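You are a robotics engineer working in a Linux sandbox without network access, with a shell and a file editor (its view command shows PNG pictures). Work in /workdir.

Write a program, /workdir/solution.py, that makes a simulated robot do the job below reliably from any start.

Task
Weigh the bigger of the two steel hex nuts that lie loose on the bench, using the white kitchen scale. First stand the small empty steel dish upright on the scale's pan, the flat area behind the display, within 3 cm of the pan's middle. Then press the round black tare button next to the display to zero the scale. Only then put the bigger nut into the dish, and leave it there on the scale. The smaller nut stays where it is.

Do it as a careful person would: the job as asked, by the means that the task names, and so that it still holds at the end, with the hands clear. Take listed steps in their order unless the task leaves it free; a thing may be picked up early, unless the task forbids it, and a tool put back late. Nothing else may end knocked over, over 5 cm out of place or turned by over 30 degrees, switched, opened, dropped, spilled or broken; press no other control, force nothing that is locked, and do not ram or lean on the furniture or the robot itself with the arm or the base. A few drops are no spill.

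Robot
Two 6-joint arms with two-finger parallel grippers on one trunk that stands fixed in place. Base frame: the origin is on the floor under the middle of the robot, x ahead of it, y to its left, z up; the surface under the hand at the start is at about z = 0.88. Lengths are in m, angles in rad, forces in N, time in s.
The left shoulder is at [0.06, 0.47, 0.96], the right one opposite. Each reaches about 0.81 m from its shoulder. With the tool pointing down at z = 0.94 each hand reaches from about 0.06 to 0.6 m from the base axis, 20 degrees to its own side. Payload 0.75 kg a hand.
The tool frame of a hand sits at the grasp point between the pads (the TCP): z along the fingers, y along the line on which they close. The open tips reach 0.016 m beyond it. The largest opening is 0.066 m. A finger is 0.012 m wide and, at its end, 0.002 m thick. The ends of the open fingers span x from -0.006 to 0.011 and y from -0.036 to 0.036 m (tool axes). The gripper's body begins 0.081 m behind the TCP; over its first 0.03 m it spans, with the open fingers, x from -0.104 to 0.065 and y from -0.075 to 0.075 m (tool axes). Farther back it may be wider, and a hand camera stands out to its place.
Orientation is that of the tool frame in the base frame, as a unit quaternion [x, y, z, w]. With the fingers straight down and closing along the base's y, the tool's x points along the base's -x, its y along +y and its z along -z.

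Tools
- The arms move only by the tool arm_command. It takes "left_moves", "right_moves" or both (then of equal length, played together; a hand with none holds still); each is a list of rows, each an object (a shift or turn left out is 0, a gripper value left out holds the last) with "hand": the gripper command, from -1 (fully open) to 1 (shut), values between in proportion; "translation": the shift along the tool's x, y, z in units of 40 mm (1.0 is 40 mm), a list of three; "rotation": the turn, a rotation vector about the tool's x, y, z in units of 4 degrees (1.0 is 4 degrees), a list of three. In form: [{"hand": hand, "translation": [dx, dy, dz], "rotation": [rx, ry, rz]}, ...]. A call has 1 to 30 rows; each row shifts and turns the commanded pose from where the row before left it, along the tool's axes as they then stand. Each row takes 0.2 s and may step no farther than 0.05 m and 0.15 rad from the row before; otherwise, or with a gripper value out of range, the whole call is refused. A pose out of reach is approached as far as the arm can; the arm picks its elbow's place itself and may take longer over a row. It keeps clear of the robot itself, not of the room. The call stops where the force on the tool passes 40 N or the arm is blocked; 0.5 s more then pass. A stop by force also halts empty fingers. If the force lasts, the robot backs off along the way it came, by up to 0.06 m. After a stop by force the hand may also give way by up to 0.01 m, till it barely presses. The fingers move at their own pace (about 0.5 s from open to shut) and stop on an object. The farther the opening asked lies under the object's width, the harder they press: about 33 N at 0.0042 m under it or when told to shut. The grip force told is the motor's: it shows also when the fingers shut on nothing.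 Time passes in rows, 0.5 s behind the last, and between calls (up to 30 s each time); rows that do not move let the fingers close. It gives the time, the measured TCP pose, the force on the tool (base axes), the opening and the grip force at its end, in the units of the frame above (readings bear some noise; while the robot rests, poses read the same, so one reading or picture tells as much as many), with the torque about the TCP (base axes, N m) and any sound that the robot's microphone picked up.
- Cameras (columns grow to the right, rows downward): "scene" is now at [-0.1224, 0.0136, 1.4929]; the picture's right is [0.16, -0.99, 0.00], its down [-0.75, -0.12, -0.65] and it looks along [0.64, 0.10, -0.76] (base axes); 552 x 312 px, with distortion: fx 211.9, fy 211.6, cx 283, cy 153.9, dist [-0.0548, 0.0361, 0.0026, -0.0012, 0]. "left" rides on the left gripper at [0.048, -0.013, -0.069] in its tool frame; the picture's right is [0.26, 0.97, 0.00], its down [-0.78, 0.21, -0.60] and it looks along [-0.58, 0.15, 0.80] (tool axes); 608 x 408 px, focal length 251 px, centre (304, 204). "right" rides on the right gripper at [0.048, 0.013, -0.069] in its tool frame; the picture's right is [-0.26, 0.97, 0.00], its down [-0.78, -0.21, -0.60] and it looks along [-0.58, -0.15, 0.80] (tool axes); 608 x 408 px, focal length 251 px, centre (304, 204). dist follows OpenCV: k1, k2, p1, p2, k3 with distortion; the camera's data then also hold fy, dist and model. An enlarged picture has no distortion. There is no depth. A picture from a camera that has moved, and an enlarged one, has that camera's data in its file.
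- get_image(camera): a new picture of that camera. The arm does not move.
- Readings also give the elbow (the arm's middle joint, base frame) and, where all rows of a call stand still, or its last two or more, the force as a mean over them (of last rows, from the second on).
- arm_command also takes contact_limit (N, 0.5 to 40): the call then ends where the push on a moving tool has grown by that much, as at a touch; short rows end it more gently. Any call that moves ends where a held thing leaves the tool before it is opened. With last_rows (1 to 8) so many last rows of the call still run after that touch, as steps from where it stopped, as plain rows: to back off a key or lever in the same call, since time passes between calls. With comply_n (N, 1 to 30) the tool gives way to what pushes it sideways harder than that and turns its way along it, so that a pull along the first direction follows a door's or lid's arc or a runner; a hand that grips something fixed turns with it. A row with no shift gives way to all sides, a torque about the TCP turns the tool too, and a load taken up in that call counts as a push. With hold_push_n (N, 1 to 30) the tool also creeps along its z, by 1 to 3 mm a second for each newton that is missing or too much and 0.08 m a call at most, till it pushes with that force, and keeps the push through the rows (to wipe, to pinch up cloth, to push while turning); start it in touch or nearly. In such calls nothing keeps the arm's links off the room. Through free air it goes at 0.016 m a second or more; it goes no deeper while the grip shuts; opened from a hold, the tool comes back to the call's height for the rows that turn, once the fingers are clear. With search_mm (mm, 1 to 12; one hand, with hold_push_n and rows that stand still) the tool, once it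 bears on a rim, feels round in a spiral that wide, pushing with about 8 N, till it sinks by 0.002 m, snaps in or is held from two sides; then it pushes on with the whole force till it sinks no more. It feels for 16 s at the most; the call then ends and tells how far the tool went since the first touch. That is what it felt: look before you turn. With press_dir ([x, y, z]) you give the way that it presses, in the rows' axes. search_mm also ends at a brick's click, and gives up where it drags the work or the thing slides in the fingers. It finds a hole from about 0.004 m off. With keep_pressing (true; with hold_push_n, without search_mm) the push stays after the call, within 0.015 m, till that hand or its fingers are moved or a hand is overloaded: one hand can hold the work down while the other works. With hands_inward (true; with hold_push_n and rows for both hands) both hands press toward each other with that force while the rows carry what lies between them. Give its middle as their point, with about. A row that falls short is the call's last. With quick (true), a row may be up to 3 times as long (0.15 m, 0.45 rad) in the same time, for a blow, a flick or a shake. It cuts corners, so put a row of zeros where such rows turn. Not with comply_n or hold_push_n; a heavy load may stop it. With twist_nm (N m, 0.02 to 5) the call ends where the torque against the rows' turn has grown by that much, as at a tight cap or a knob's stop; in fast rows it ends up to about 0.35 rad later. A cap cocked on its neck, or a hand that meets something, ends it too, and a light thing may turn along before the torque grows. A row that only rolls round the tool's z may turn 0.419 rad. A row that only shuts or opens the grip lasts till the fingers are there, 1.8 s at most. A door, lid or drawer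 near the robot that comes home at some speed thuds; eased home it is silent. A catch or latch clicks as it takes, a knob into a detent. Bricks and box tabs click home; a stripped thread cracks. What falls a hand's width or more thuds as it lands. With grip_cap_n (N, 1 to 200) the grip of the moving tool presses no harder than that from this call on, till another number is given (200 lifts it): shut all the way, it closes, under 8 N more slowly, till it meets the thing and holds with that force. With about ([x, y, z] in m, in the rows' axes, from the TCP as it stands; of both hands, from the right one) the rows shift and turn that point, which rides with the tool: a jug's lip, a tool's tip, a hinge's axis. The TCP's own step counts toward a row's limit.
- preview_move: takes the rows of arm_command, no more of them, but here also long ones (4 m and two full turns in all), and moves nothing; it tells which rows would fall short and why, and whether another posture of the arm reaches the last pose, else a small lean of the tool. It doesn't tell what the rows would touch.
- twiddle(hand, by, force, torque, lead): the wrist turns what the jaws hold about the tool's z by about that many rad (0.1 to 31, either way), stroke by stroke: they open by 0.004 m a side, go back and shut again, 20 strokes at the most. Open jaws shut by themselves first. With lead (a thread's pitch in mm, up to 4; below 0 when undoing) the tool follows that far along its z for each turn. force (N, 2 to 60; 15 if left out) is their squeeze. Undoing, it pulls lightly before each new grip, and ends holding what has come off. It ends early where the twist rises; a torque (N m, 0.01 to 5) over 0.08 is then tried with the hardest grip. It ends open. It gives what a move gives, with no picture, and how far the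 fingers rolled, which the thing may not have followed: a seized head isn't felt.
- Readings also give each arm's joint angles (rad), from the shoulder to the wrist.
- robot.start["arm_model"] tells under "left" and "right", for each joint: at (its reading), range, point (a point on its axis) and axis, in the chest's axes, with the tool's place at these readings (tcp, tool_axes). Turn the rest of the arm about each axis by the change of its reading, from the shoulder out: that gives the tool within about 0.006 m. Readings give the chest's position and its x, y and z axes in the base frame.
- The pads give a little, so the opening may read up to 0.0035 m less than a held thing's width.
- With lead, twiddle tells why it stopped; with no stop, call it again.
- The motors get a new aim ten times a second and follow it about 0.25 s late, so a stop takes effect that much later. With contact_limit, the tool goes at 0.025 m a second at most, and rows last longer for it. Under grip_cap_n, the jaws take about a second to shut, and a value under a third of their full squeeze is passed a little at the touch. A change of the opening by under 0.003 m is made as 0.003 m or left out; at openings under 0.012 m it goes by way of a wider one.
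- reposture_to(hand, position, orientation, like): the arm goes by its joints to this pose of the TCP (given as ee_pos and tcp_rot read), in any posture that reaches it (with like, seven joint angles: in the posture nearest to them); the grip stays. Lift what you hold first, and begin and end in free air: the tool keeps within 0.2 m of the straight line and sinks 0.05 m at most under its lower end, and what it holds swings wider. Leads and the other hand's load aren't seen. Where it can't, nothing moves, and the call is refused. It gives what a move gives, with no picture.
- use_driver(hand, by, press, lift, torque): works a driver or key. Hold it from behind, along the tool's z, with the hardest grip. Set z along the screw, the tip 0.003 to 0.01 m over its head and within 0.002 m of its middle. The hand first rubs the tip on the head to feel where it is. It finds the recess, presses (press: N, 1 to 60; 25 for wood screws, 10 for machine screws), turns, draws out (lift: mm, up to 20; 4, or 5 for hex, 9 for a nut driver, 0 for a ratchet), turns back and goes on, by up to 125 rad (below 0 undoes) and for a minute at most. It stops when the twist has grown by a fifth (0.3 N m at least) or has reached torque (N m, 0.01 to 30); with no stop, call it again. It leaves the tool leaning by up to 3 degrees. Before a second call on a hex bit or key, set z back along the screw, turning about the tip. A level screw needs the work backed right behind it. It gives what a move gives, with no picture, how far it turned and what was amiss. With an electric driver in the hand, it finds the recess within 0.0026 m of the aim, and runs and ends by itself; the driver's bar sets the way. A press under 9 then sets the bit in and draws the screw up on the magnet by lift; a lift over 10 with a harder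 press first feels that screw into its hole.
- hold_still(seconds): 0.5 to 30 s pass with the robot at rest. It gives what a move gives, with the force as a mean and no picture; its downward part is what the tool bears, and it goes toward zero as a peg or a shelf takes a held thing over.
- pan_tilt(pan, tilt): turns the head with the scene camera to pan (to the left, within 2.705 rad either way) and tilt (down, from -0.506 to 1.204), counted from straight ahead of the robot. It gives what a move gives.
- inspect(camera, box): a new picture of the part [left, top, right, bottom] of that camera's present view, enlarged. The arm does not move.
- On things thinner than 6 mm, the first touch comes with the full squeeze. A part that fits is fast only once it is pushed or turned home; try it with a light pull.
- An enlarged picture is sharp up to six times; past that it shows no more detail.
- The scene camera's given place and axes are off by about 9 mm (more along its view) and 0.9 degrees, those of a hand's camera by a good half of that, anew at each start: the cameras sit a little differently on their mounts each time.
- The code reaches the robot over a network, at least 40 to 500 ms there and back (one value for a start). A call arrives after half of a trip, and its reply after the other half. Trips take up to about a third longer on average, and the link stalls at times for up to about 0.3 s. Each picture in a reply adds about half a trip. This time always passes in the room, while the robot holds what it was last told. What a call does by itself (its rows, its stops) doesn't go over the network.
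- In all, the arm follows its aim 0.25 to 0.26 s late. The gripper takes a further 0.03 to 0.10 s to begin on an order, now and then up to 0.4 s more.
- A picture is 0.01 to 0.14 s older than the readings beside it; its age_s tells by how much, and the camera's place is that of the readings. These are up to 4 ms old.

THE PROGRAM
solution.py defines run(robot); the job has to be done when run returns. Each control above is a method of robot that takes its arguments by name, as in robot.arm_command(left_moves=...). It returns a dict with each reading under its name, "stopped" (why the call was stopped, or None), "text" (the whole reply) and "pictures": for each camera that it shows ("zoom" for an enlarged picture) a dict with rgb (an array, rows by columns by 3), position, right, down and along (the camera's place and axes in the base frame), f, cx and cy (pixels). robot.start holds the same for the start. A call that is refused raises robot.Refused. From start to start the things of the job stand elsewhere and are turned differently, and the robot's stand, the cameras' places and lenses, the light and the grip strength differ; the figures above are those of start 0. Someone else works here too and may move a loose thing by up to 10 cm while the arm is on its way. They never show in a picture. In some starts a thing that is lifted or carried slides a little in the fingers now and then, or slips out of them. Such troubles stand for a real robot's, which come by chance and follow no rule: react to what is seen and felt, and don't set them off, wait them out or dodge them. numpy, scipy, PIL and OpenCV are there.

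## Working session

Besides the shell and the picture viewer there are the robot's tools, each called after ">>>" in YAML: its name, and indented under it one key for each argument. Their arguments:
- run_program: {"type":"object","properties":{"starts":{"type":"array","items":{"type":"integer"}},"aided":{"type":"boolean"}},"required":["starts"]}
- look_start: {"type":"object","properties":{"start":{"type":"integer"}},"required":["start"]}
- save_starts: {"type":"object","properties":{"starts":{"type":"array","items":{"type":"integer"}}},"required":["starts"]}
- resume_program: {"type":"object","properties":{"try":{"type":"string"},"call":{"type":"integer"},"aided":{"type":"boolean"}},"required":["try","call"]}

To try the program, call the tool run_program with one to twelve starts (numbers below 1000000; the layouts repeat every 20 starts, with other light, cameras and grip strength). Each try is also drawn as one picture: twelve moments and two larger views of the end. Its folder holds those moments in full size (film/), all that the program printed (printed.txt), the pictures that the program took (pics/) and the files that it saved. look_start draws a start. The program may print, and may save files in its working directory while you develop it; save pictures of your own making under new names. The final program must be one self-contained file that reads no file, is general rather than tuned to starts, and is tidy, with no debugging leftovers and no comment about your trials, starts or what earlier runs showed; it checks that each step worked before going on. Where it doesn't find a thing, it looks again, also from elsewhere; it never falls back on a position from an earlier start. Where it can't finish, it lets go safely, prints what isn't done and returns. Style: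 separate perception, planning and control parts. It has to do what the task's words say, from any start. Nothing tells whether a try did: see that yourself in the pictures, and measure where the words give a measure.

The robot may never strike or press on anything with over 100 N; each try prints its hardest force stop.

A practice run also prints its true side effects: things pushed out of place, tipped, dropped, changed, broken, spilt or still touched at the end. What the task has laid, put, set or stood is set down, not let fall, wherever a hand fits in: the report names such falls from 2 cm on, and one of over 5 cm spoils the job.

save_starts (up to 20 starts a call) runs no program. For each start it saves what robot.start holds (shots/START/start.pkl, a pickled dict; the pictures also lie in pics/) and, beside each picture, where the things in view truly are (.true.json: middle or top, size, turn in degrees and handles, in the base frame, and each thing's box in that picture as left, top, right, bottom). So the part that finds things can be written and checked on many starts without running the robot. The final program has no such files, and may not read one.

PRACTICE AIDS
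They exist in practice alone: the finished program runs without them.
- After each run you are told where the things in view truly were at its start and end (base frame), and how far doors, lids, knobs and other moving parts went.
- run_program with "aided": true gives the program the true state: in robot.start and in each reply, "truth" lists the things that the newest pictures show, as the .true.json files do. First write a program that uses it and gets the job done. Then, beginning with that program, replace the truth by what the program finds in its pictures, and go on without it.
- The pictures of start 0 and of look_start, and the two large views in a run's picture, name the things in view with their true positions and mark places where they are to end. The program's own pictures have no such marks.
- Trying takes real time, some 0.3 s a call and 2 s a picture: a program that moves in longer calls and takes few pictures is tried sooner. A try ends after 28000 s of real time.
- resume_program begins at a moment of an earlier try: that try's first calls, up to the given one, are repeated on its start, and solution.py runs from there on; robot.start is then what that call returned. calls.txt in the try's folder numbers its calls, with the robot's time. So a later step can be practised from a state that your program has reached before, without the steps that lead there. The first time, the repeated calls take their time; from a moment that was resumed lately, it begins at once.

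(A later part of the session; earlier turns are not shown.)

View /workdir/dev/scenes0.png

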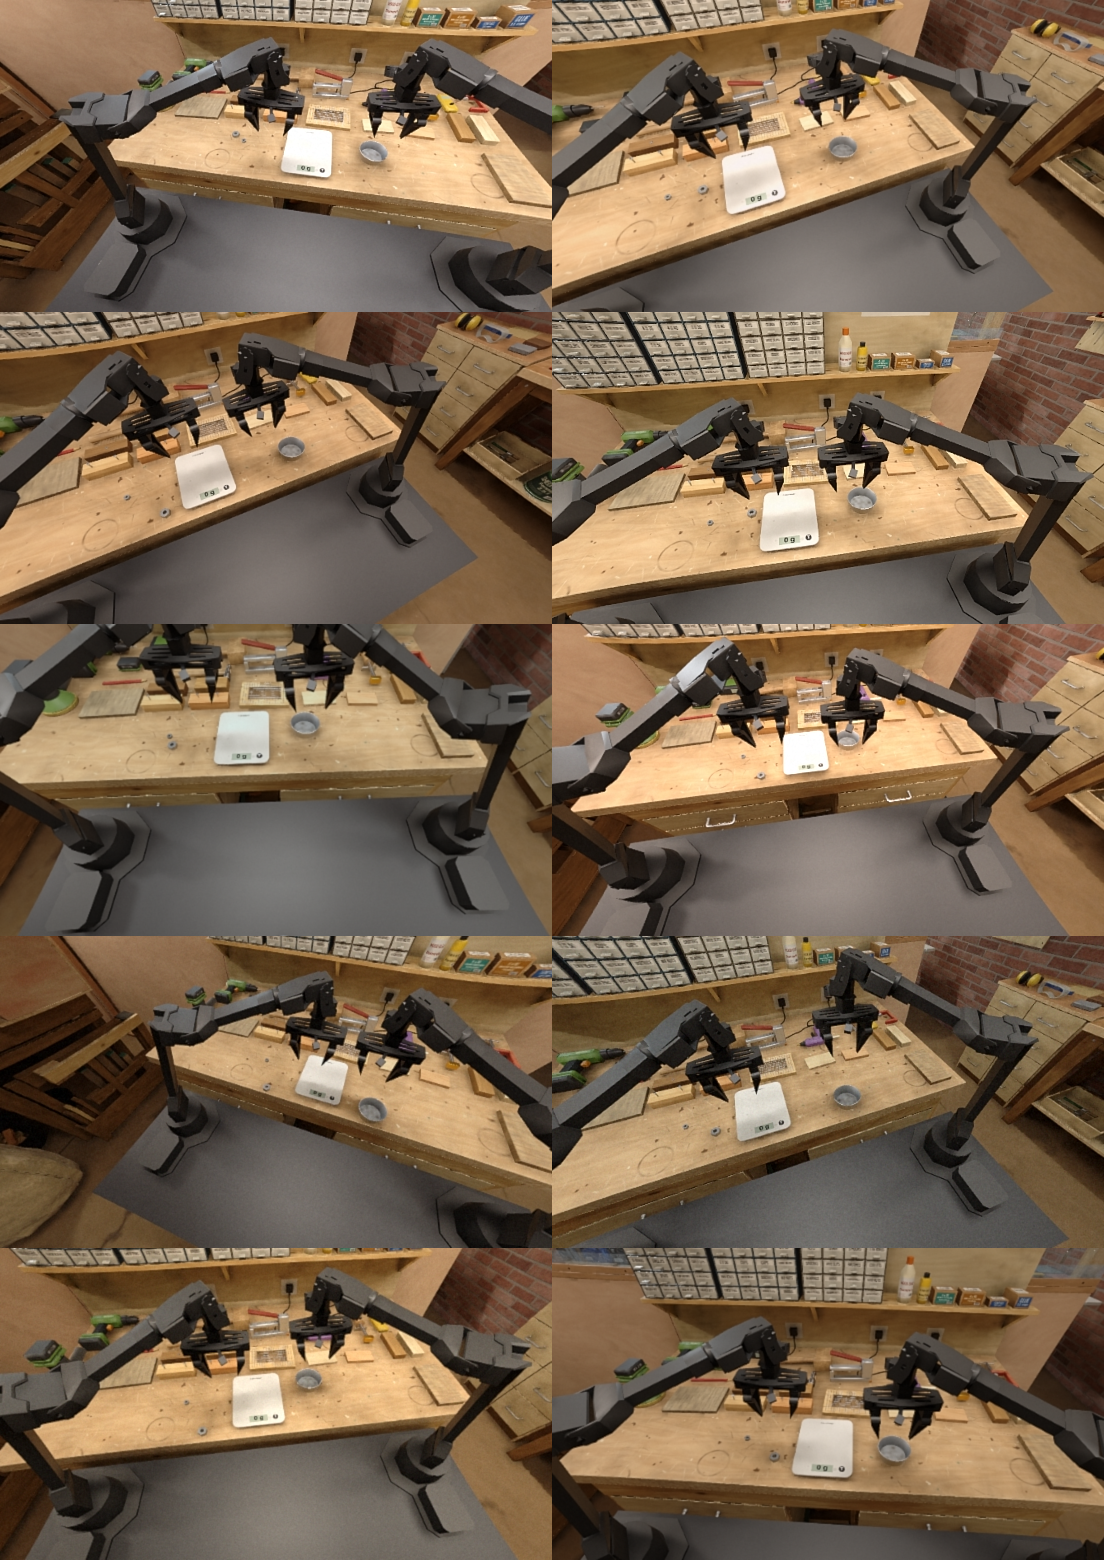

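View /workdir/dev/scenes1.png

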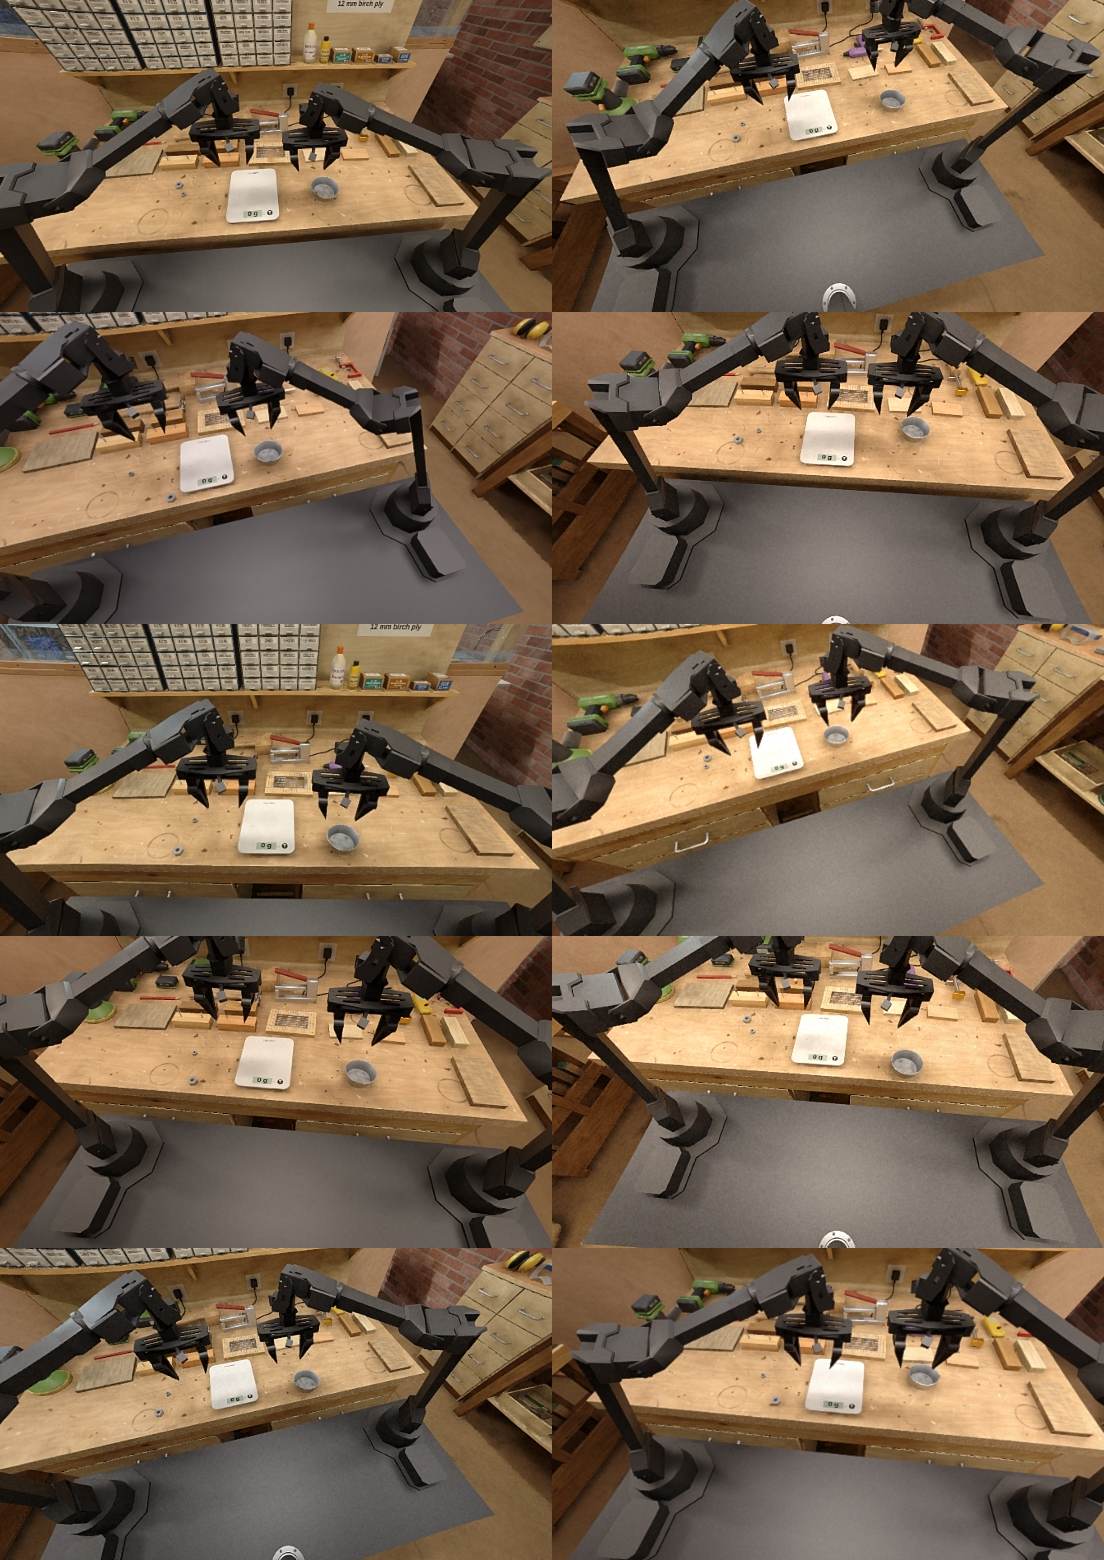

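```bash
cd /workdir; python3 - <<'E'
import pickle,numpy as np,cv2
rows=[]
for s in [1,4,7,14]:
    d=pickle.load(open(f'shots/{s}/start.pkl','rb'))
    rows.append(np.hstack([d['pictures'][c]['rgb'][:,:,::-1] for c in ['left','right']]))
cv2.imwrite('dev/hands.png',np.vstack(rows))
E
cat > solution.py <<'E'
import pickle, time, numpy as np
def run(robot):
    log=[]
    def rec(tag,r):
        log.append((tag,r)); print('##',tag); print(r.get('text')); print({k:v for k,v in r.items() if k not in('text','pictures','arm_model','truth')}); print({k:{a:(b.shape if a=='rgb' else b) for a,b in p.items()} for k,p in r.get('pictures',{}).items()})
        return r
    print([a for a in dir(robot) if not a.startswith('_')])
    rec('start',robot.start)
    rec('pt',robot.pan_tilt(pan=0.0,tilt=0.9))
    rec('img',robot.get_image(camera='scene'))
    rec('z1',robot.inspect(camera='scene',box=[184,104,368,208]))
    rec('z2',robot.inspect(camera='scene',box=[230,130,322,182]))
    rec('z3',robot.inspect(camera='scene',box=[160,120,252,172]))
    rec('z4',robot.inspect(camera='scene',box=[300,120,392,172]))
    rec('z5',robot.inspect(camera='scene',box=[250,120,300,190]))
    rec('z6',robot.inspect(camera='right',box=[200,80,400,280]))
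    rec('still',robot.arm_command(right_moves=[{'hand':-1}]))
    rec('still',robot.arm_command(right_moves=[{'hand':-1}]))
    rec('down',robot.arm_command(right_moves=[{'translation':[0,0,1]}]*2))
    rec('still',robot.arm_command(right_moves=[{'hand':-1}]))
    rec('still',robot.arm_command(right_moves=[{'hand':-1}]))
    rec('fw',robot.arm_command(right_moves=[{'translation':[-1,0,0]}]*2))
    rec('half',robot.arm_command(right_moves=[{'hand':0}],left_moves=[{'hand':0}]))
    rec('shut',robot.arm_command(right_moves=[{'hand':1}],left_moves=[{'hand':1}]))
    rec('hold',robot.hold_still(seconds=0.5))
    rec('prev',robot.preview_move(right_moves=[{'translation':[-10,0,0]}]))
    rec('prev',robot.preview_move(right_moves=[{'translation':[-1,0,0]}]))
    pickle.dump(log,open('log.pkl','wb'))
E
```

```text
(no output)
```

View /workdir/dev/hands.png

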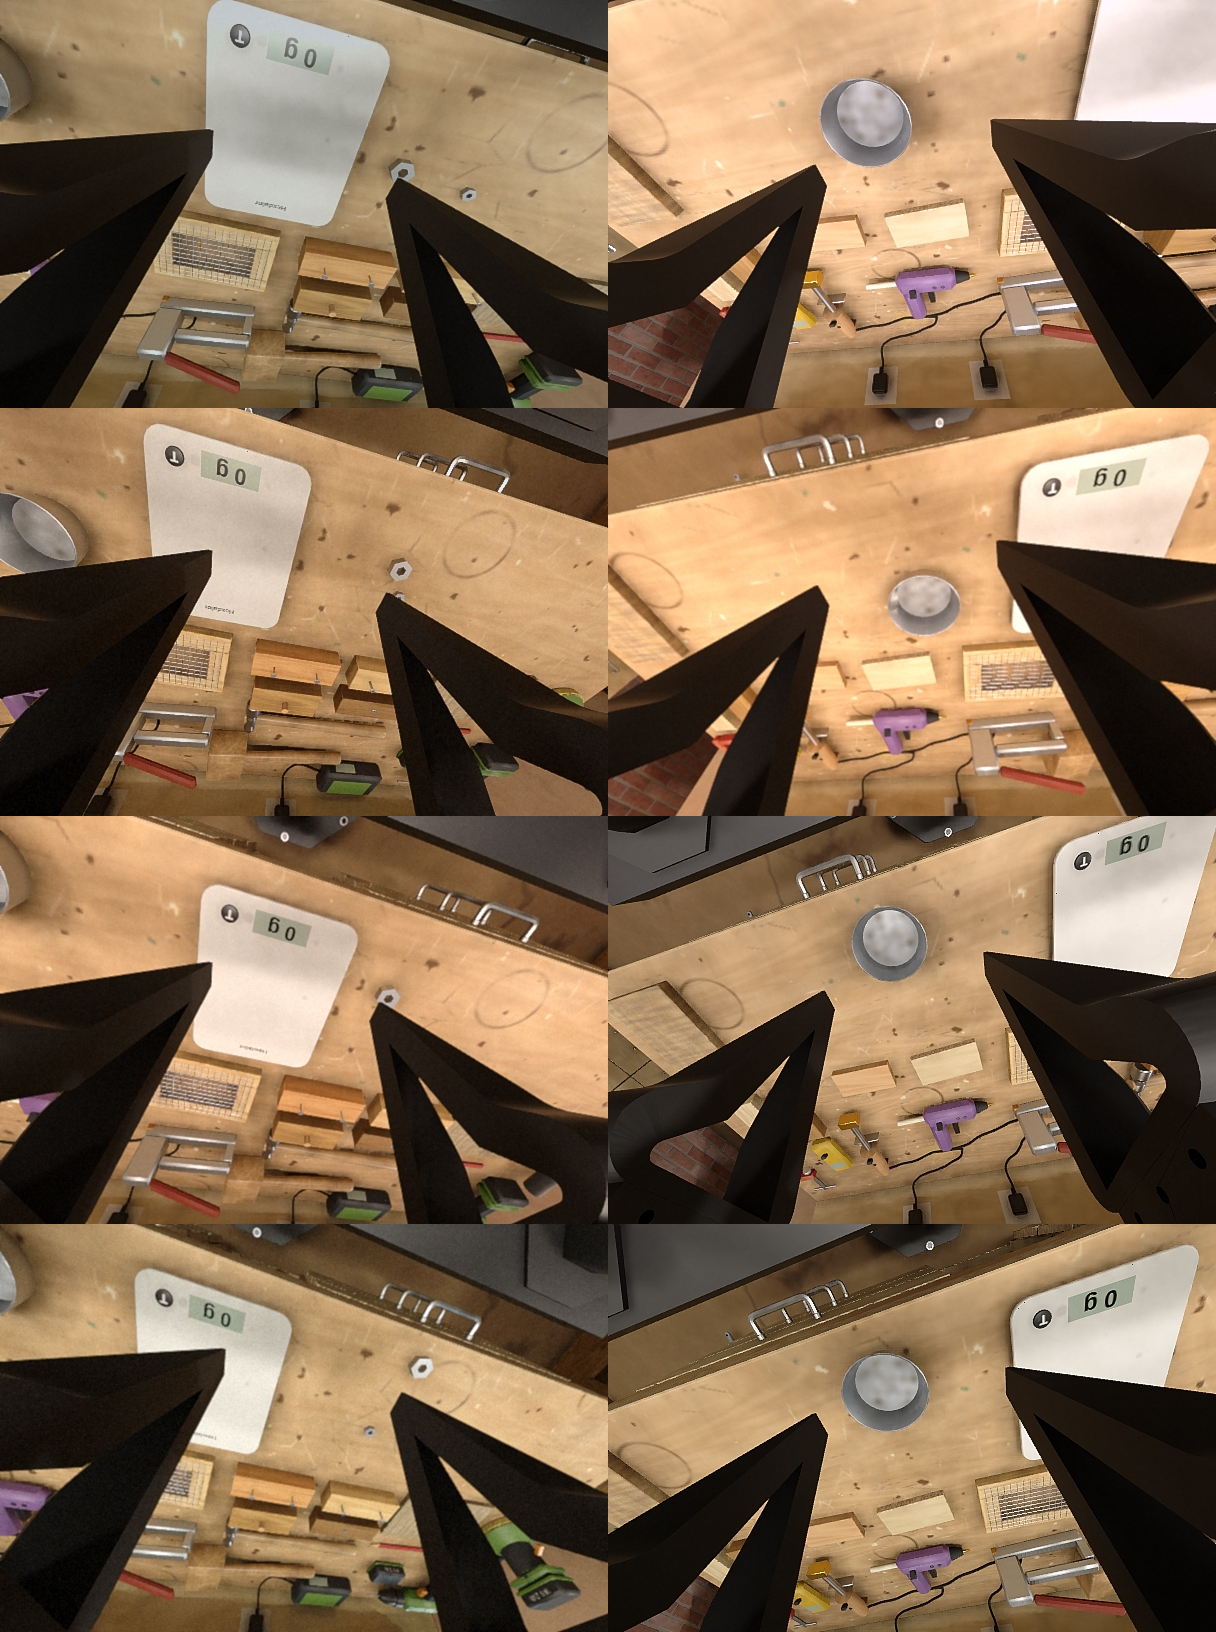

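>>> run_program:
  starts: [0]
  aided: true

```text
start 0: the program ran to its end; ended at 13 s after 19 calls; force stops 0; side effects: none; picture: runs/002_start0/film.png
truly, at the start (base frame, m): grit dish middle [0.406, -0.219, 0.898], turned 94.0 degrees; kitchen scale pan top [0.408, 0.01, 0.898], turned -90.0 degrees; kitchen scale tare button middle [0.304, -0.045, 0.899], slid to -0.0 (shut 0.0, open 0.002); m-sixteen hex nut middle [0.437, 0.3, 0.886], turned -4.0 degrees; kitchen scale middle [0.39, 0.01, 0.889], turned -90.0 degrees; right wire nail middle [0.56, 0.105, 0.926], slid to 0.0 (shut 0.0, open 0.016); left wire nail middle [0.56, 0.175, 0.926], slid to 0.0 (shut 0.0, open 0.016); plywood feeder base middle [0.57, -0.26, 0.886], turned -87.0 degrees; nailed rail middle [0.56, 0.14, 0.897], turned -90.0 degrees; right wood screw middle [0.56, 0.27, 0.925], slid to -0.0 (shut 0.0, open 0.018); mesh vent frame middle [0.595, -0.06, 0.889], turned -92.0 degrees; screwed cleat middle [0.56, 0.31, 0.897], turned -90.0 degrees; beech peg middle [0.64, 0.14, 0.926], slid to 0.0 (shut 0.0, open 0.014); beech makers plaque middle [0.56, -0.42, 0.887], turned -93.0 degrees; pegged joint middle [0.64, 0.14, 0.9], turned -90.0 degrees
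truly, at the end (base frame, m): grit dish middle [0.406, -0.219, 0.898], turned 94.0 degrees; kitchen scale pan top [0.408, 0.01, 0.898], turned -90.0 degrees; kitchen scale tare button middle [0.304, -0.045, 0.899], slid to -0.0 (shut 0.0, open 0.002); m-sixteen hex nut middle [0.437, 0.3, 0.886], turned -4.0 degrees; kitchen scale middle [0.39, 0.01, 0.889], turned -90.0 degrees; plywood feeder base middle [0.57, -0.26, 0.886], turned -87.0 degrees; mesh vent frame middle [0.595, -0.06, 0.889], turned -92.0 degrees; m-ten hex nut middle [0.41, 0.26, 0.884], turned -90.0 degrees; beech makers plaque middle [0.56, -0.42, 0.887], turned -93.0 degrees; right wire nail middle [0.56, 0.105, 0.926], slid to 0.0 (shut 0.0, open 0.016); left wire nail middle [0.56, 0.175, 0.926], slid to 0.0 (shut 0.0, open 0.016); nailed rail middle [0.56, 0.14, 0.897], turned -90.0 degrees; right wood screw middle [0.56, 0.27, 0.925], slid to -0.0 (shut 0.0, open 0.018); glue gun middle [0.752, -0.295, 0.897], turned 90.0 degrees; staple gun lever middle [0.748, -0.043, 0.996], turned to -0.0 degrees (shut 0.0, open 20.0); staple gun middle [0.75, -0.065, 0.93], turned -86.0 degrees
truly, parts that move: kitchen scale tare button slides from 0 (shut) to 2 (open) mm: -0 at the start, -0 to -0 on the way, -0 at the end; right wire nail slides from 0 (shut) to 16 (open) mm: 0 at the start, 0 to 0 on the way, 0 at the end; left wire nail slides from 0 (shut) to 16 (open) mm: 0 at the start, 0 to 0 on the way, 0 at the end; right wood screw slides from 0 (shut) to 18 (open) mm: -0 at the start, -0 to -0 on the way, -0 at the end; beech peg slides from 0 (shut) to 14 (open) mm: 0 at the start, 0 to 0 on the way, 0 at the end; left wood screw slides from 0 (shut) to 18 (open) mm: -0 at the start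, -0 to -0 on the way, -0 at the end; glue gun switch turns from 0 (shut) to 60 (open) degrees: -0 at the start, -0 to -0 on the way, -0 at the end; staple gun lever turns from 0 (shut) to 20 (open) degrees: -0 at the start, -0 to -0 on the way, -0 at the end
rce': 25.9, 'right_joint angles': [0.724, 0.234, 0.0, 1.382, 0.003, 1.531, 0.724], 'right_elbow': [0.156, -0.3851, 1.238], "left joints allow a turn about the tool's z of": [4.014, -1.92], "right joints allow a turn about the tool's z of": [2.269, -3.665], 'chest position': [-0.0, 0.0001, 0.9599], 'chest axes': [[1.0, 0.0, 0.0], [0.0, 1.0, 0.0], [0.0, 0.0, 1.0]], 'head pan, tilt': [0.0, 0.902]}
{}
## hold
time_s: 12.8
left_ee_pos: [0.2696, 0.1089, 1.1011]
left_tcp_rot: [0.0, 1.0, 0.006, -0.003]
left_force: [-0.6, 1.9, -0.9]
left_mean force: [-0.98, 1.6, -1.26]
left_torque: [-0.06, -0.12, 0.0]
left_width: 0.0
left_grasp_force: 26.0
left_joint angles: [1.045, 0.232, 0.0, 1.129, 0.0, 1.794, 1.044]
left_elbow: [0.1241, 0.36, 1.238]
right_ee_pos: [0.3788, -0.1871, 1.0243]
right_tcp_rot: [0.0, 1.0, -0.001, -0.003]
right_force: [-12.0, -10.7, -5.2]
right_mean force: [-12.28, -10.41, -6.08]
right_torque: [0.18, -0.23, -0.02]
right_width: 0.0
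right_grasp_force: 26.1
right_joint angles: [0.724, 0.234, 0.0, 1.382, 0.003, 1.531, 0.724]
right_elbow: [0.156, -0.3851, 1.238]
chest position: [-0.0, 0.0001, 0.9599]
chest axes: [[1.0, 0.0, 0.0], [0.0, 1.0, 0.0], [0.0, 0.0, 1.0]]
head pan, tilt: [0.0, 0.902]
{'stopped': None, 'time_s': 12.8, 'left_ee_pos': [0.2696, 0.1089, 1.1011], 'left_tcp_rot': [0.0, 1.0, 0.006, -0.003], 'left_force': [-0.6, 1.9, -0.9], 'left_mean force': [-0.98, 1.6, -1.26], 'left_torque': [-0.06, -0.12, 0.0], 'left_width': 0.0, 'left_grasp_force': 26.0, 'left_joint angles': [1.045, 0.232, 0.0, 1.129, 0.0, 1.794, 1.044], 'left_elbow': [0.1241, 0.36, 1.238], 'right_ee_pos': [0.3788, -0.1871, 1.0243], 'right_tcp_rot': [0.0, 1.0, -0.001, -0.003], 'right_force': [-12.0, -10.7, -5.2], 'right_mean force': [-12.28, -10.41, -6.08], 'right_torque': [0.18, -0.23, -0.02], 'right_width': 0.0, 'right_grasp_force': 26.1, 'right_joint angles': [0.724, 0.234, 0.0, 1.382, 0.003, 1.531, 0.724], 'right_elbow': [0.156, -0.3851, 1.238], 'chest position': [-0.0, 0.0001, 0.9599], 'chest axes': [[1.0, 0.0, 0.0], [0.0, 1.0, 0.0], [0.0, 0.0, 1.0]], 'head pan, tilt': [0.0, 0.902]}
{}
## prev
right hand would fall short: row 1 (row 1: the arm is stretched; short by 0.255 m and 0.0 rad; no clear posture reaches the last pose from here)
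{'stopped': None, 'right hand would fall short': 'row 1 (row 1: the arm is stretched; short by 0.255 m and 0.0 rad; no clear posture reaches the last pose from here)'}
{}
## prev
every row is in reach
{'stopped': None, 'every row is in reach': ''}
{}
```

```bash
cd /workdir; ls -R runs/002_start0 | head -60; cat runs/002_start0/calls.txt; grep -v "^{'stopped\|^chest\|^left_" runs/002_start0/printed.txt | cut -c1-900 | head -230
```

```text
runs/002_start0:
calls.txt
film
film.png
log.pkl
pics
printed.txt
solution.py

runs/002_start0/film:
00_0s.png
01_0s.png
02_1s.png
03_1s.png
04_1s.png
05_7s.png
06_7s.png
07_13s.png
08_13s.png
09_13s.png
10_13s.png
11_13s.png

runs/002_start0/pics:
000_left.json
000_left.png
000_right.json
000_right.png
000_scene.json
000_scene.png
002_scene.json
002_scene.png
003_zoom.json
003_zoom.png
004_zoom.json
004_zoom.png
005_zoom.json
005_zoom.png
006_zoom.json
006_zoom.png
007_zoom.json
007_zoom.png
008_zoom.json
008_zoom.png
1 1.2 s pan_tilt
2 1.4 s get_image
3 1.8 s inspect
4 2.0 s inspect
5 2.4 s inspect
6 2.6 s inspect
7 3.0 s inspect
8 3.3 s inspect
9 4.3 s arm_command
10 5.3 s arm_command
11 6.4 s arm_command
12 7.3 s arm_command
13 8.2 s arm_command
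14 9.3 s arm_command
15 10.5 s arm_command
16 11.6 s arm_command
17 12.8 s hold_still
18 13.0 s preview_move
19 13.2 s preview_move
['Refused', 'start']
## start
time_s: 0.0
right_ee_pos: [0.3004, -0.1881, 1.1024]
right_tcp_rot: [0.0, 1.0, -0.004, -0.004]
right_force: [-0.6, 0.8, -0.6]
right_torque: [-0.02, -0.03, 0.0]
right_width: 0.066
right_grasp_force: 0.0
right_joint angles: [0.864, 0.056, 0.0, 1.363, 0.0, 1.735, 0.864]
right_elbow: [0.1091, -0.4121, 1.2559]
head pan, tilt: [0.161, 0.866]
{'scene': {'position': array([-0.1224,  0.0136,  1.4929]), 'right': array([ 0.1592, -0.9872,  0.    ]), 'down': array([-0.7513, -0.1212, -0.6487]), 'along': array([ 0.6404,  0.1033, -0.761 ]), 'f': 211.9, 'cx': 283.0, 'cy': 153.9, 'fy': 211.6, 'dist': array([-0.0548,  0.0361,  0.0026, -0.0012,  0.    ]), 'model': 'radial', 'age_s': 0.016, 'rgb': (312, 552, 3)}, 'right': {'position': array([ 0.253 , -0.1752,  1.1707]), 'right': array([ 0.2563,  0.9666, -0.0099]), 'down': array([ 0.7801, -0.2008,  0.5925]), 'along': array([ 0.5707, -0.1596, -0.8055]), 'f': 251.0, 'cx': 304.0, 'cy': 204.0, 'age_s': 0.04, 'rgb': (408, 608, 3)}, 'left': {'position': array([0.2236, 0.0967, 1.1706]), 'right': array([-0.255 ,  0.9669,  0.0135]), 'down': array([0.78  , 0.1975, 0.5938]), 'along': array([ 0.5714,  0.1619, -0.8046]), 'f': 251.0, 'cx': 304.0, 'cy': 204.0, 'age_s': 0.019, 'rgb': (408, 608, 3)}}
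## pt
time_s: 1.2
right_ee_pos: [0.3002, -0.1879, 1.1024]
right_tcp_rot: [0.0, 1.0, -0.004, -0.004]
right_force: [0.9, 1.0, 1.0]
right_torque: [-0.18, 0.01, -0.06]
right_width: 0.066
right_grasp_force: 0.1
right_joint angles: [0.866, 0.056, 0.0, 1.363, 0.0, 1.735, 0.864]
right_elbow: [0.1091, -0.4121, 1.2559]
head pan, tilt: [0.0, 0.902]
{}
## img
taken
{'scene': {'position': array([-0.1237,  0.    ,  1.4898]), 'right': array([ 2.e-04, -1.e+00,  0.e+00]), 'down': array([-7.845e-01, -1.000e-04, -6.202e-01]), 'along': array([ 6.202e-01,  1.000e-04, -7.845e-01]), 'f': 211.9, 'cx': 283.0, 'cy': 153.9, 'fy': 211.6, 'dist': array([-0.0548,  0.0361,  0.0026, -0.0012,  0.    ]), 'model': 'radial', 'age_s': 0.023, 'rgb': (312, 552, 3)}}
## z1
2.96 times; it has an f, cx and cy of its own
{'zoom': {'position': array([-0.1237,  0.    ,  1.4898]), 'right': array([ 2.e-04, -1.e+00,  0.e+00]), 'down': array([-7.845e-01, -1.000e-04, -6.201e-01]), 'along': array([ 6.201e-01,  1.000e-04, -7.845e-01]), 'f': 627.7, 'cx': 296.8, 'cy': 151.4, 'age_s': 0.043, 'rgb': (315, 552, 3)}}
## z2
5.98 times; it has an f, cx and cy of its own
{'zoom': {'position': array([-0.1237,  0.    ,  1.4898]), 'right': array([ 2.e-04, -1.e+00,  0.e+00]), 'down': array([-7.845e-01, -1.000e-04, -6.201e-01]), 'along': array([ 6.201e-01,  1.000e-04, -7.845e-01]), 'f': 1266.6, 'cx': 317.7, 'cy': 145.0, 'age_s': 0.033, 'rgb': (315, 552, 3)}}
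## z3
5.89 times; it has an f, cx and cy of its own
{'zoom': {'position': array([-0.1237,  0.    ,  1.4898]), 'right': array([ 2.e-04, -1.e+00,  0.e+00]), 'down': array([-7.845e-01, -1.000e-04, -6.201e-01]), 'along': array([ 6.201e-01,  1.000e-04, -7.845e-01]), 'f': 1247.6, 'cx': 734.8, 'cy': 205.9, 'age_s': 0.032, 'rgb': (315, 552, 3)}}
## z4
5.88 times; it has an f, cx and cy of its own
{'zoom': {'position': array([-0.1237,  0.    ,  1.4898]), 'right': array([ 2.e-04, -1.e+00,  0.e+00]), 'down': array([-7.845e-01, -1.000e-04, -6.201e-01]), 'along': array([ 6.201e-01,  1.000e-04, -7.845e-01]), 'f': 1246.6, 'cx': -100.0, 'cy': 205.4, 'age_s': 0.032, 'rgb': (315, 552, 3)}}
## z5
4.47 times; it has an f, cx and cy of its own
{'zoom': {'position': array([-0.1237,  0.    ,  1.4898]), 'right': array([ 2.e-04, -1.e+00,  0.e+00]), 'down': array([-7.845e-01, -1.000e-04, -6.201e-01]), 'along': array([ 6.201e-01,  1.000e-04, -7.845e-01]), 'f': 947.8, 'cx': 311.8, 'cy': 152.5, 'age_s': 0.019, 'rgb': (315, 552, 3)}}
## z6
2.04 times; it has an f, cx and cy of its own
{'zoom': {'position': array([ 0.2529, -0.1751,  1.1707]), 'right': array([ 0.2564,  0.9665, -0.0096]), 'down': array([ 0.7804, -0.2011,  0.592 ]), 'along': array([ 0.5702, -0.1593, -0.8059]), 'f': 512.0, 'cx': 312.2, 'cy': 253.0, 'age_s': 0.04, 'rgb': (408, 608, 3)}}
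## still
time_s: 4.3
right_ee_pos: [0.3003, -0.1879, 1.1024]
right_tcp_rot: [0.0, 1.0, -0.004, -0.004]
right_force: [1.0, 3.0, 2.0]
right_mean force: [0.54, 2.09, 2.27]
right_torque: [-0.15, 0.02, -0.02]
right_width: 0.066
right_grasp_force: 0.1
right_joint angles: [0.864, 0.056, 0.0, 1.363, 0.002, 1.735, 0.864]
right_elbow: [0.1091, -0.4121, 1.2559]
right joints allow a turn about the tool's z of: [2.094, -3.84]
head pan, tilt: [0.0, 0.902]
{}
## still
time_s: 5.3
right_ee_pos: [0.3003, -0.1879, 1.1024]
right_tcp_rot: [0.0, 1.0, -0.004, -0.004]
right_force: [0.9, 3.2, 2.7]
right_mean force: [0.7, 1.89, 2.18]
right_torque: [-0.18, 0.06, -0.02]
right_width: 0.066
right_grasp_force: 0.0
right_joint angles: [0.864, 0.056, 0.0, 1.363, 0.002, 1.735, 0.864]
right_elbow: [0.1091, -0.4121, 1.2559]
right joints allow a turn about the tool's z of: [2.094, -3.84]
head pan, tilt: [0.0, 0.902]
{}
## down
time_s: 6.4
right_ee_pos: [0.3014, -0.188, 1.0249]
right_tcp_rot: [0.001, 1.0, -0.005, -0.005]
right_force: [5.0, 7.2, 5.7]
right_torque: [-0.3, 0.13, -0.02]
right_width: 0.066
right_grasp_force: 0.0
right_joint angles: [0.862, 0.056, 0.0, 1.621, 0.002, 1.48, 0.864]
right_elbow: [0.1091, -0.4121, 1.2559]
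right joints allow a turn about the tool's z of: [2.094, -3.84]
head pan, tilt: [0.0, 0.902]
{}
## still
time_s: 7.3
right_ee_pos: [0.3015, -0.1878, 1.0237]
right_tcp_rot: [0.001, 1.0, -0.005, -0.005]
right_force: [6.3, 8.7, 5.8]
right_mean force: [6.32, 8.03, 5.91]
right_torque: [-0.37, 0.19, 0.0]
right_width: 0.066
right_grasp_force: 0.1
right_joint angles: [0.862, 0.056, 0.0, 1.625, 0.002, 1.477, 0.864]
right_elbow: [0.1091, -0.4121, 1.2559]
right joints allow a turn about the tool's z of: [2.094, -3.84]
head pan, tilt: [0.0, 0.902]
{}
## still
time_s: 8.2
right_ee_pos: [0.3015, -0.1878, 1.0237]
right_tcp_rot: [0.001, 1.0, -0.005, -0.005]
right_force: [5.9, 7.8, 5.7]
right_mean force: [6.19, 7.65, 6.08]
right_torque: [-0.37, 0.2, -0.03]
right_width: 0.066
right_grasp_force: 0.1
right_joint angles: [0.862, 0.056, 0.0, 1.625, 0.002, 1.477, 0.864]
right_elbow: [0.1091, -0.4121, 1.2559]
right joints allow a turn about the tool's z of: [2.094, -3.84]
head pan, tilt: [0.0, 0.902]
{}
## fw
time_s: 9.3
right_ee_pos: [0.3771, -0.1874, 1.0242]
right_tcp_rot: [0.0, 1.0, -0.001, -0.003]
right_force: [-12.6, -11.1, -7.5]
right_torque: [0.27, -0.26, -0.02]
right_width: 0.066
right_grasp_force: 0.0
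right_joint angles: [0.726, 0.23, 0.0, 1.391, 0.003, 1.527, 0.726]
right_elbow: [0.154, -0.386, 1.239]
right joints allow a turn about the tool's z of: [2.269, -3.665]
head pan, tilt: [0.0, 0.902]
{}
## half
time_s: 10.5
right_ee_pos: [0.3788, -0.1871, 1.0243]
right_tcp_rot: [0.0, 1.0, -0.001, -0.003]
right_force: [-8.5, -5.8, -4.1]
right_mean force: [-10.15, -8.18, -4.83]
right_torque: [0.11, -0.16, -0.03]
right_width: 0.033
right_grasp_force: 0.0
right_joint angles: [0.724, 0.234, 0.0, 1.382, 0.003, 1.531, 0.724]
right_elbow: [0.156, -0.3851, 1.238]
left joints allow a turn about the tool's z of: [4.014, -1.92]
right joints allow a turn about the tool's z of: [2.269, -3.665]
head pan, tilt: [0.0, 0.902]
{}
## shut
time_s: 11.6
right_ee_pos: [0.3788, -0.1871, 1.0243]
right_tcp_rot: [0.0, 1.0, -0.001, -0.003]
right_force: [-12.6, -10.6, -5.8]
right_mean force: [-11.41, -9.09, -5.59]
right_torque: [0.17, -0.27, -0.04]
right_width: 0.0
right_grasp_force: 25.9
right_joint angles: [0.724, 0.234, 0.0, 1.382, 0.003, 1.531, 0.724]
right_elbow: [0.156, -0.3851, 1.238]
left joints allow a turn about the tool's z of: [4.014, -1.92]
right joints allow a turn about the tool's z of: [2.269, -3.665]
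head pan, tilt: [0.0, 0.902]
{}
## hold
time_s: 12.8
right_ee_pos: [0.3788, -0.1871, 1.0243]
right_tcp_rot: [0.0, 1.0, -0.001, -0.003]
right_force: [-12.0, -10.7, -5.2]
right_mean force: [-12.28, -10.41, -6.08]
right_torque: [0.18, -0.23, -0.02]
right_width: 0.0
right_grasp_force: 26.1
right_joint angles: [0.724, 0.234, 0.0, 1.382, 0.003, 1.531, 0.724]
right_elbow: [0.156, -0.3851, 1.238]
head pan, tilt: [0.0, 0.902]
{}
## prev
right hand would fall short: row 1 (row 1: the arm is stretched; short by 0.255 m and 0.0 rad; no clear posture reaches the last pose from here)
{}
## prev
every row is in reach
{}
```

```bash
cd /workdir; python3 - <<'E'
import cv2,numpy as np
P='runs/002_start0/pics/'
im=[cv2.imread(P+f'00{i}_zoom.png') for i in range(3,9)]
im[5]=cv2.resize(im[5],(552,370))[:315]
cv2.imwrite('dev/z.png',np.vstack([np.hstack(im[0:2]),np.hstack(im[2:4]),np.hstack(im[4:6])]))
E
```

```text
(no output)
```

View /workdir/dev/z.png

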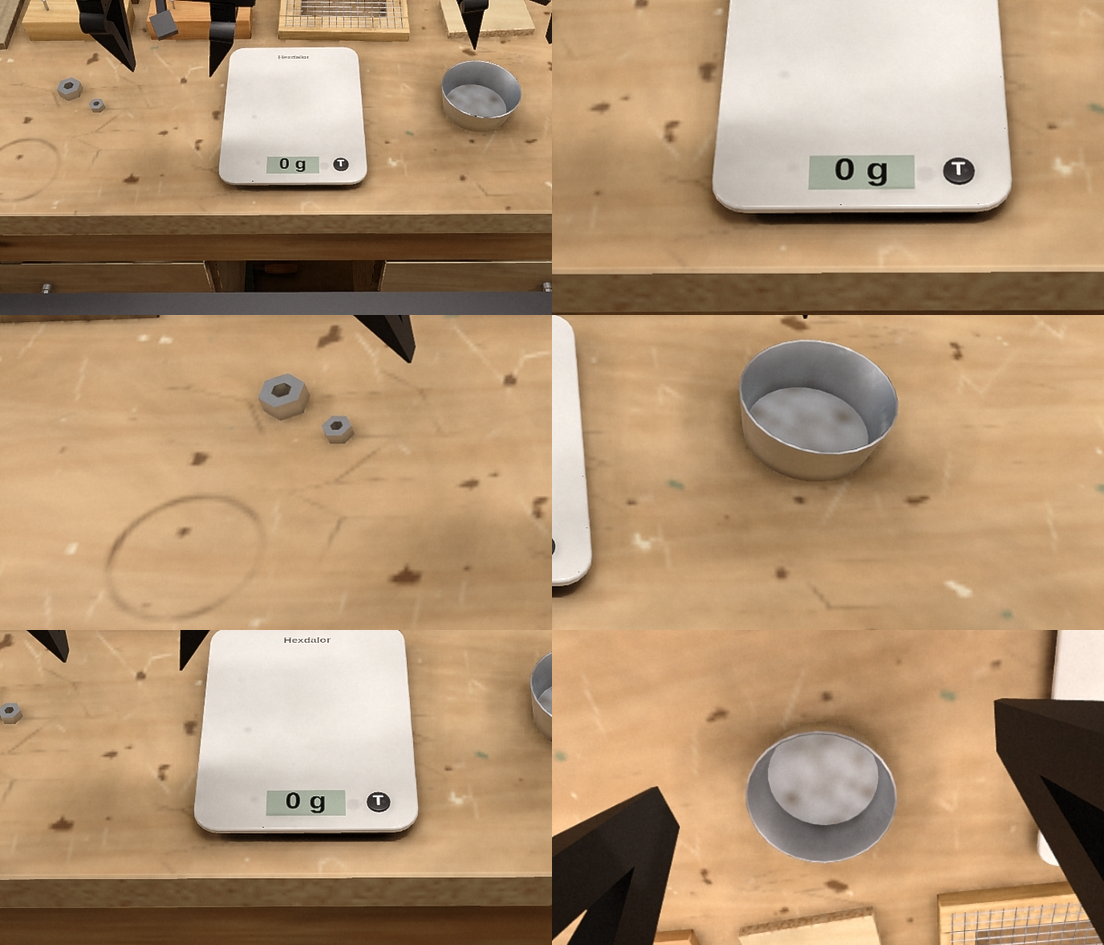

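View /workdir/runs/002_start0/film.png

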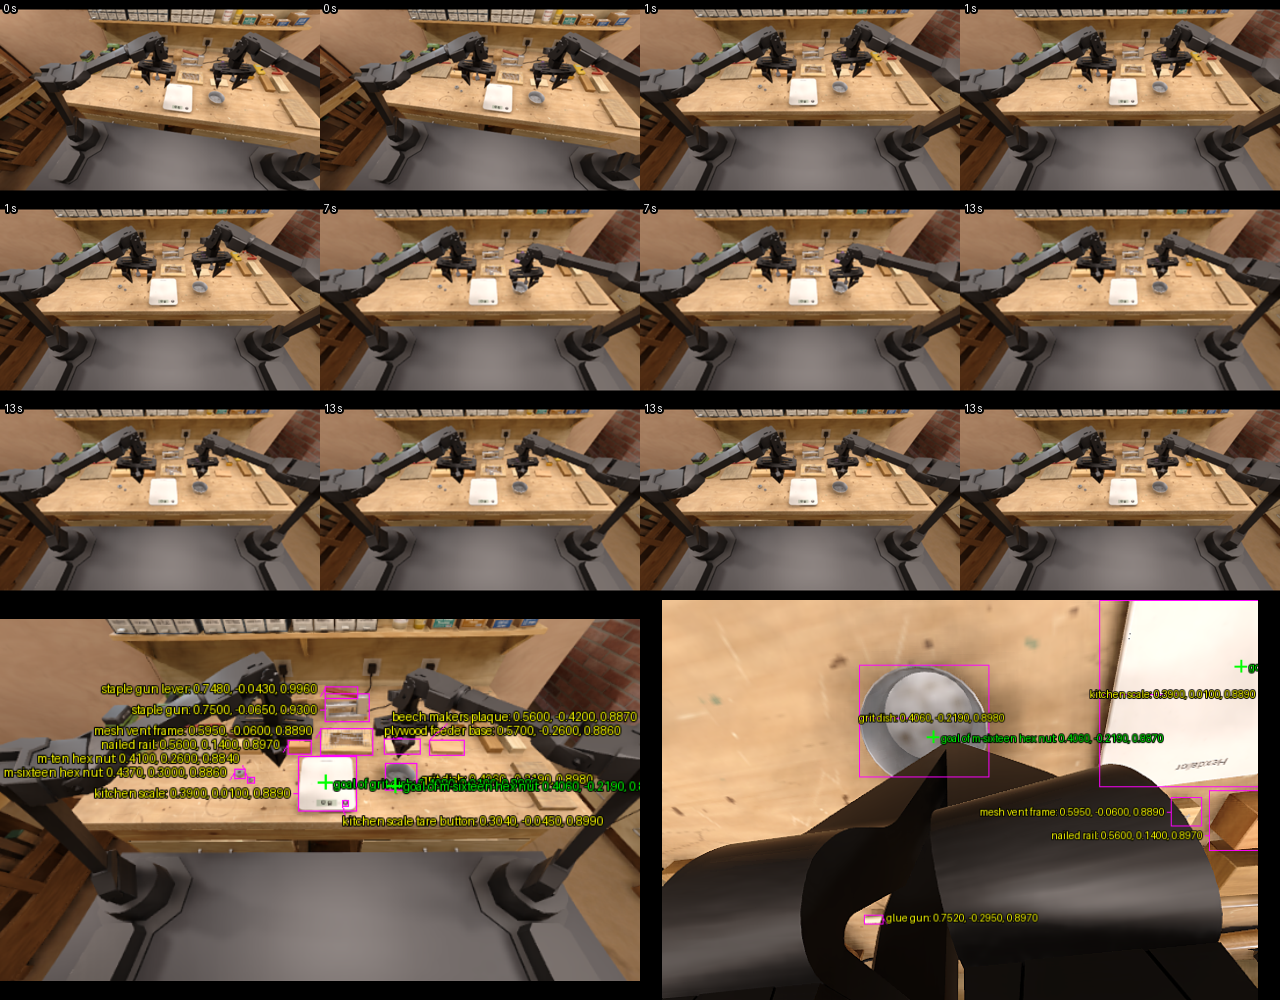

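```bash
cd /workdir; cat > dev/probe_base.py <<'E'
import pickle, numpy as np
from scipy.spatial.transform import Rotation as Rot
DOWN=np.diag([-1.,1.,-1.])
def Rz(a): return Rot.from_euler('z',a,degrees=True).as_matrix()
def Rx(a): return Rot.from_euler('x',a,degrees=True).as_matrix()
class P:
    def __init__(s,robot):
        s.r=robot; s.last=robot.start; s.log=[]; s.truth={}
        s.rec('start',robot.start)
        s.cmd={h:s.pose(h) for h in('left','right')}
    def rec(s,tag,r):
        if 'left_ee_pos' in r: s.last=r
        tr=r.get('truth')
        if tr:
            for t in (tr['things'] if isinstance(tr,dict) else tr): s.truth[t['name']]=t
        s.log.append((tag,r,s.last)); return r
    def pose(s,h): return np.array(s.last[h+'_ee_pos']),Rot.from_quat(s.last[h+'_tcp_rot']).as_matrix()
    def go(s,h,p=None,R=None,hand=None,step=0.03,pad=0,tag='go',**kw):
        p0,R0=s.cmd[h]
        p=p0 if p is None else np.array(p,float); R=R0 if R is None else R
        rv=Rot.from_matrix(R0.T@R).as_rotvec()
        n=int(max(1,np.ceil(np.linalg.norm(p-p0)/step),np.ceil(np.linalg.norm(rv)/0.12)))
        n=min(n,30-pad)
        rows=[]
        for i in range(n):
            Ri=R0@Rot.from_rotvec(rv*i/n).as_matrix()
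            row={'translation':list(map(float,Ri.T@(p-p0)/n/0.04)),'rotation':list(map(float,np.degrees(rv/n)/4))}
            if hand is not None: row['hand']=hand
            rows.append(row)
        rows+=[{'translation':[0,0,0]}]*pad
        r=s.rec(tag,s.r.arm_command(**{h+'_moves':rows},**kw))
        s.cmd[h]=(p,R)
        q,Q=s.pose(h)
        print(f"{tag:10s} t={r['time_s']:.1f} {h} cmd {np.round(p,4)} err mm {np.round((q-p)*1000,1)} rot {np.round(np.degrees(Rot.from_matrix(Q@R.T).as_rotvec()),2)} F {r[h+'_force']} w {r[h+'_width']} g {r[h+'_grasp_force']} stop {r['stopped']}",{k:v for k,v in r.items() if not k.startswith(('left','right','chest','head')) and k not in('text','pictures','truth','time_s','stopped')})
        if r['stopped']: s.cmd[h]=(q,Q)
        return r
    def pic(s,cam,tag,box=None):
        return s.rec(tag,s.r.get_image(camera=cam) if box is None else s.r.inspect(camera=cam,box=[int(b) for b in box]))
    def save(s): pickle.dump(s.log,open('log.pkl','wb'))
E
cat dev/probe_base.py > solution.py; cat >> solution.py <<'E'
def run(robot):
    s=P(robot)
    try:
        s.rec('pt',robot.pan_tilt(pan=0.0,tilt=0.9))
        s.go('left',[0.33,0.25,1.17],DOWN); s.go('right',[0.33,-0.25,1.17],DOWN)
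        s.pic('scene','scene')
        c=s.log[-1][1]['pictures']['scene']; cx,cy=c['cx'],c['cy']
        s.pic('scene','mapL',[cx-170,cy-55,cx+14,cy+49]); s.pic('scene','mapR',[cx-14,cy-55,cx+170,cy+49])
        s.pic('scene','mapC',[cx-92,cy-55,cx+92,cy+49])
        for h,sg in(('left',1),('right',-1)):
            s.pic(h,h+'_park')
            for p,yaw in [([0.33,0.25,1.05],0),([0.33,0.25,0.98],0),([0.33,0.25,0.98],30),([0.33,0.25,0.98],-30),([0.42,0.33,0.98],0),([0.30,0.02,1.0],0),([0.42,0.02,1.0],0)]:
                s.go(h,[p[0],p[1]*sg,p[2]],Rz(yaw)@DOWN,pad=2); s.pic(h,h+'_reg')
            s.go(h,[0.33,0.25*sg,1.05],DOWN,hand=0,pad=2); s.pic(h,h+'_half')
            s.go(h,hand=1,pad=2); s.pic(h,h+'_shut')
            if h=='left':
                p=np.array([0.33,0.2,0.96]); s.go(h,p,pad=2)
                for ax in range(3):
                    for d in [1,1,1,2,-1,-1,-1,-1,-1]:
                        p=p.copy(); p[ax]+=d*0.001; s.go(h,p,tag='small')
                s.go(h,[0.33,0.2,0.925],pad=2)
                for k in range(18):
                    r=s.go(h,[0.33,0.2,0.92-0.002*k],tag='touch',pad=2)
                    if r[h+'_force'][2]>25: break
                s.go(h,[0.33,0.2,0.93],pad=2)
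                s.go(h,[0.33,0.2,0.88],step=0.004,contact_limit=8,tag='cl8')
                print(s.last['text'])
                s.go(h,pad=2); s.go(h,pad=2)
                s.go(h,[0.33,0.2,0.93],pad=2)
                s.go(h,[0.33,0.2,0.92],pad=2)
                s.go(h,[0.33,0.2,0.88],step=0.002,contact_limit=4,tag='cl4')
                s.go(h,pad=2); s.go(h,pad=2)
                s.go(h,[0.33,0.2,0.96],pad=2)
            s.go(h,[0.33,0.25*sg,1.17],DOWN,hand=-1)
    finally: s.save()
E
```

```text
(no output)
```

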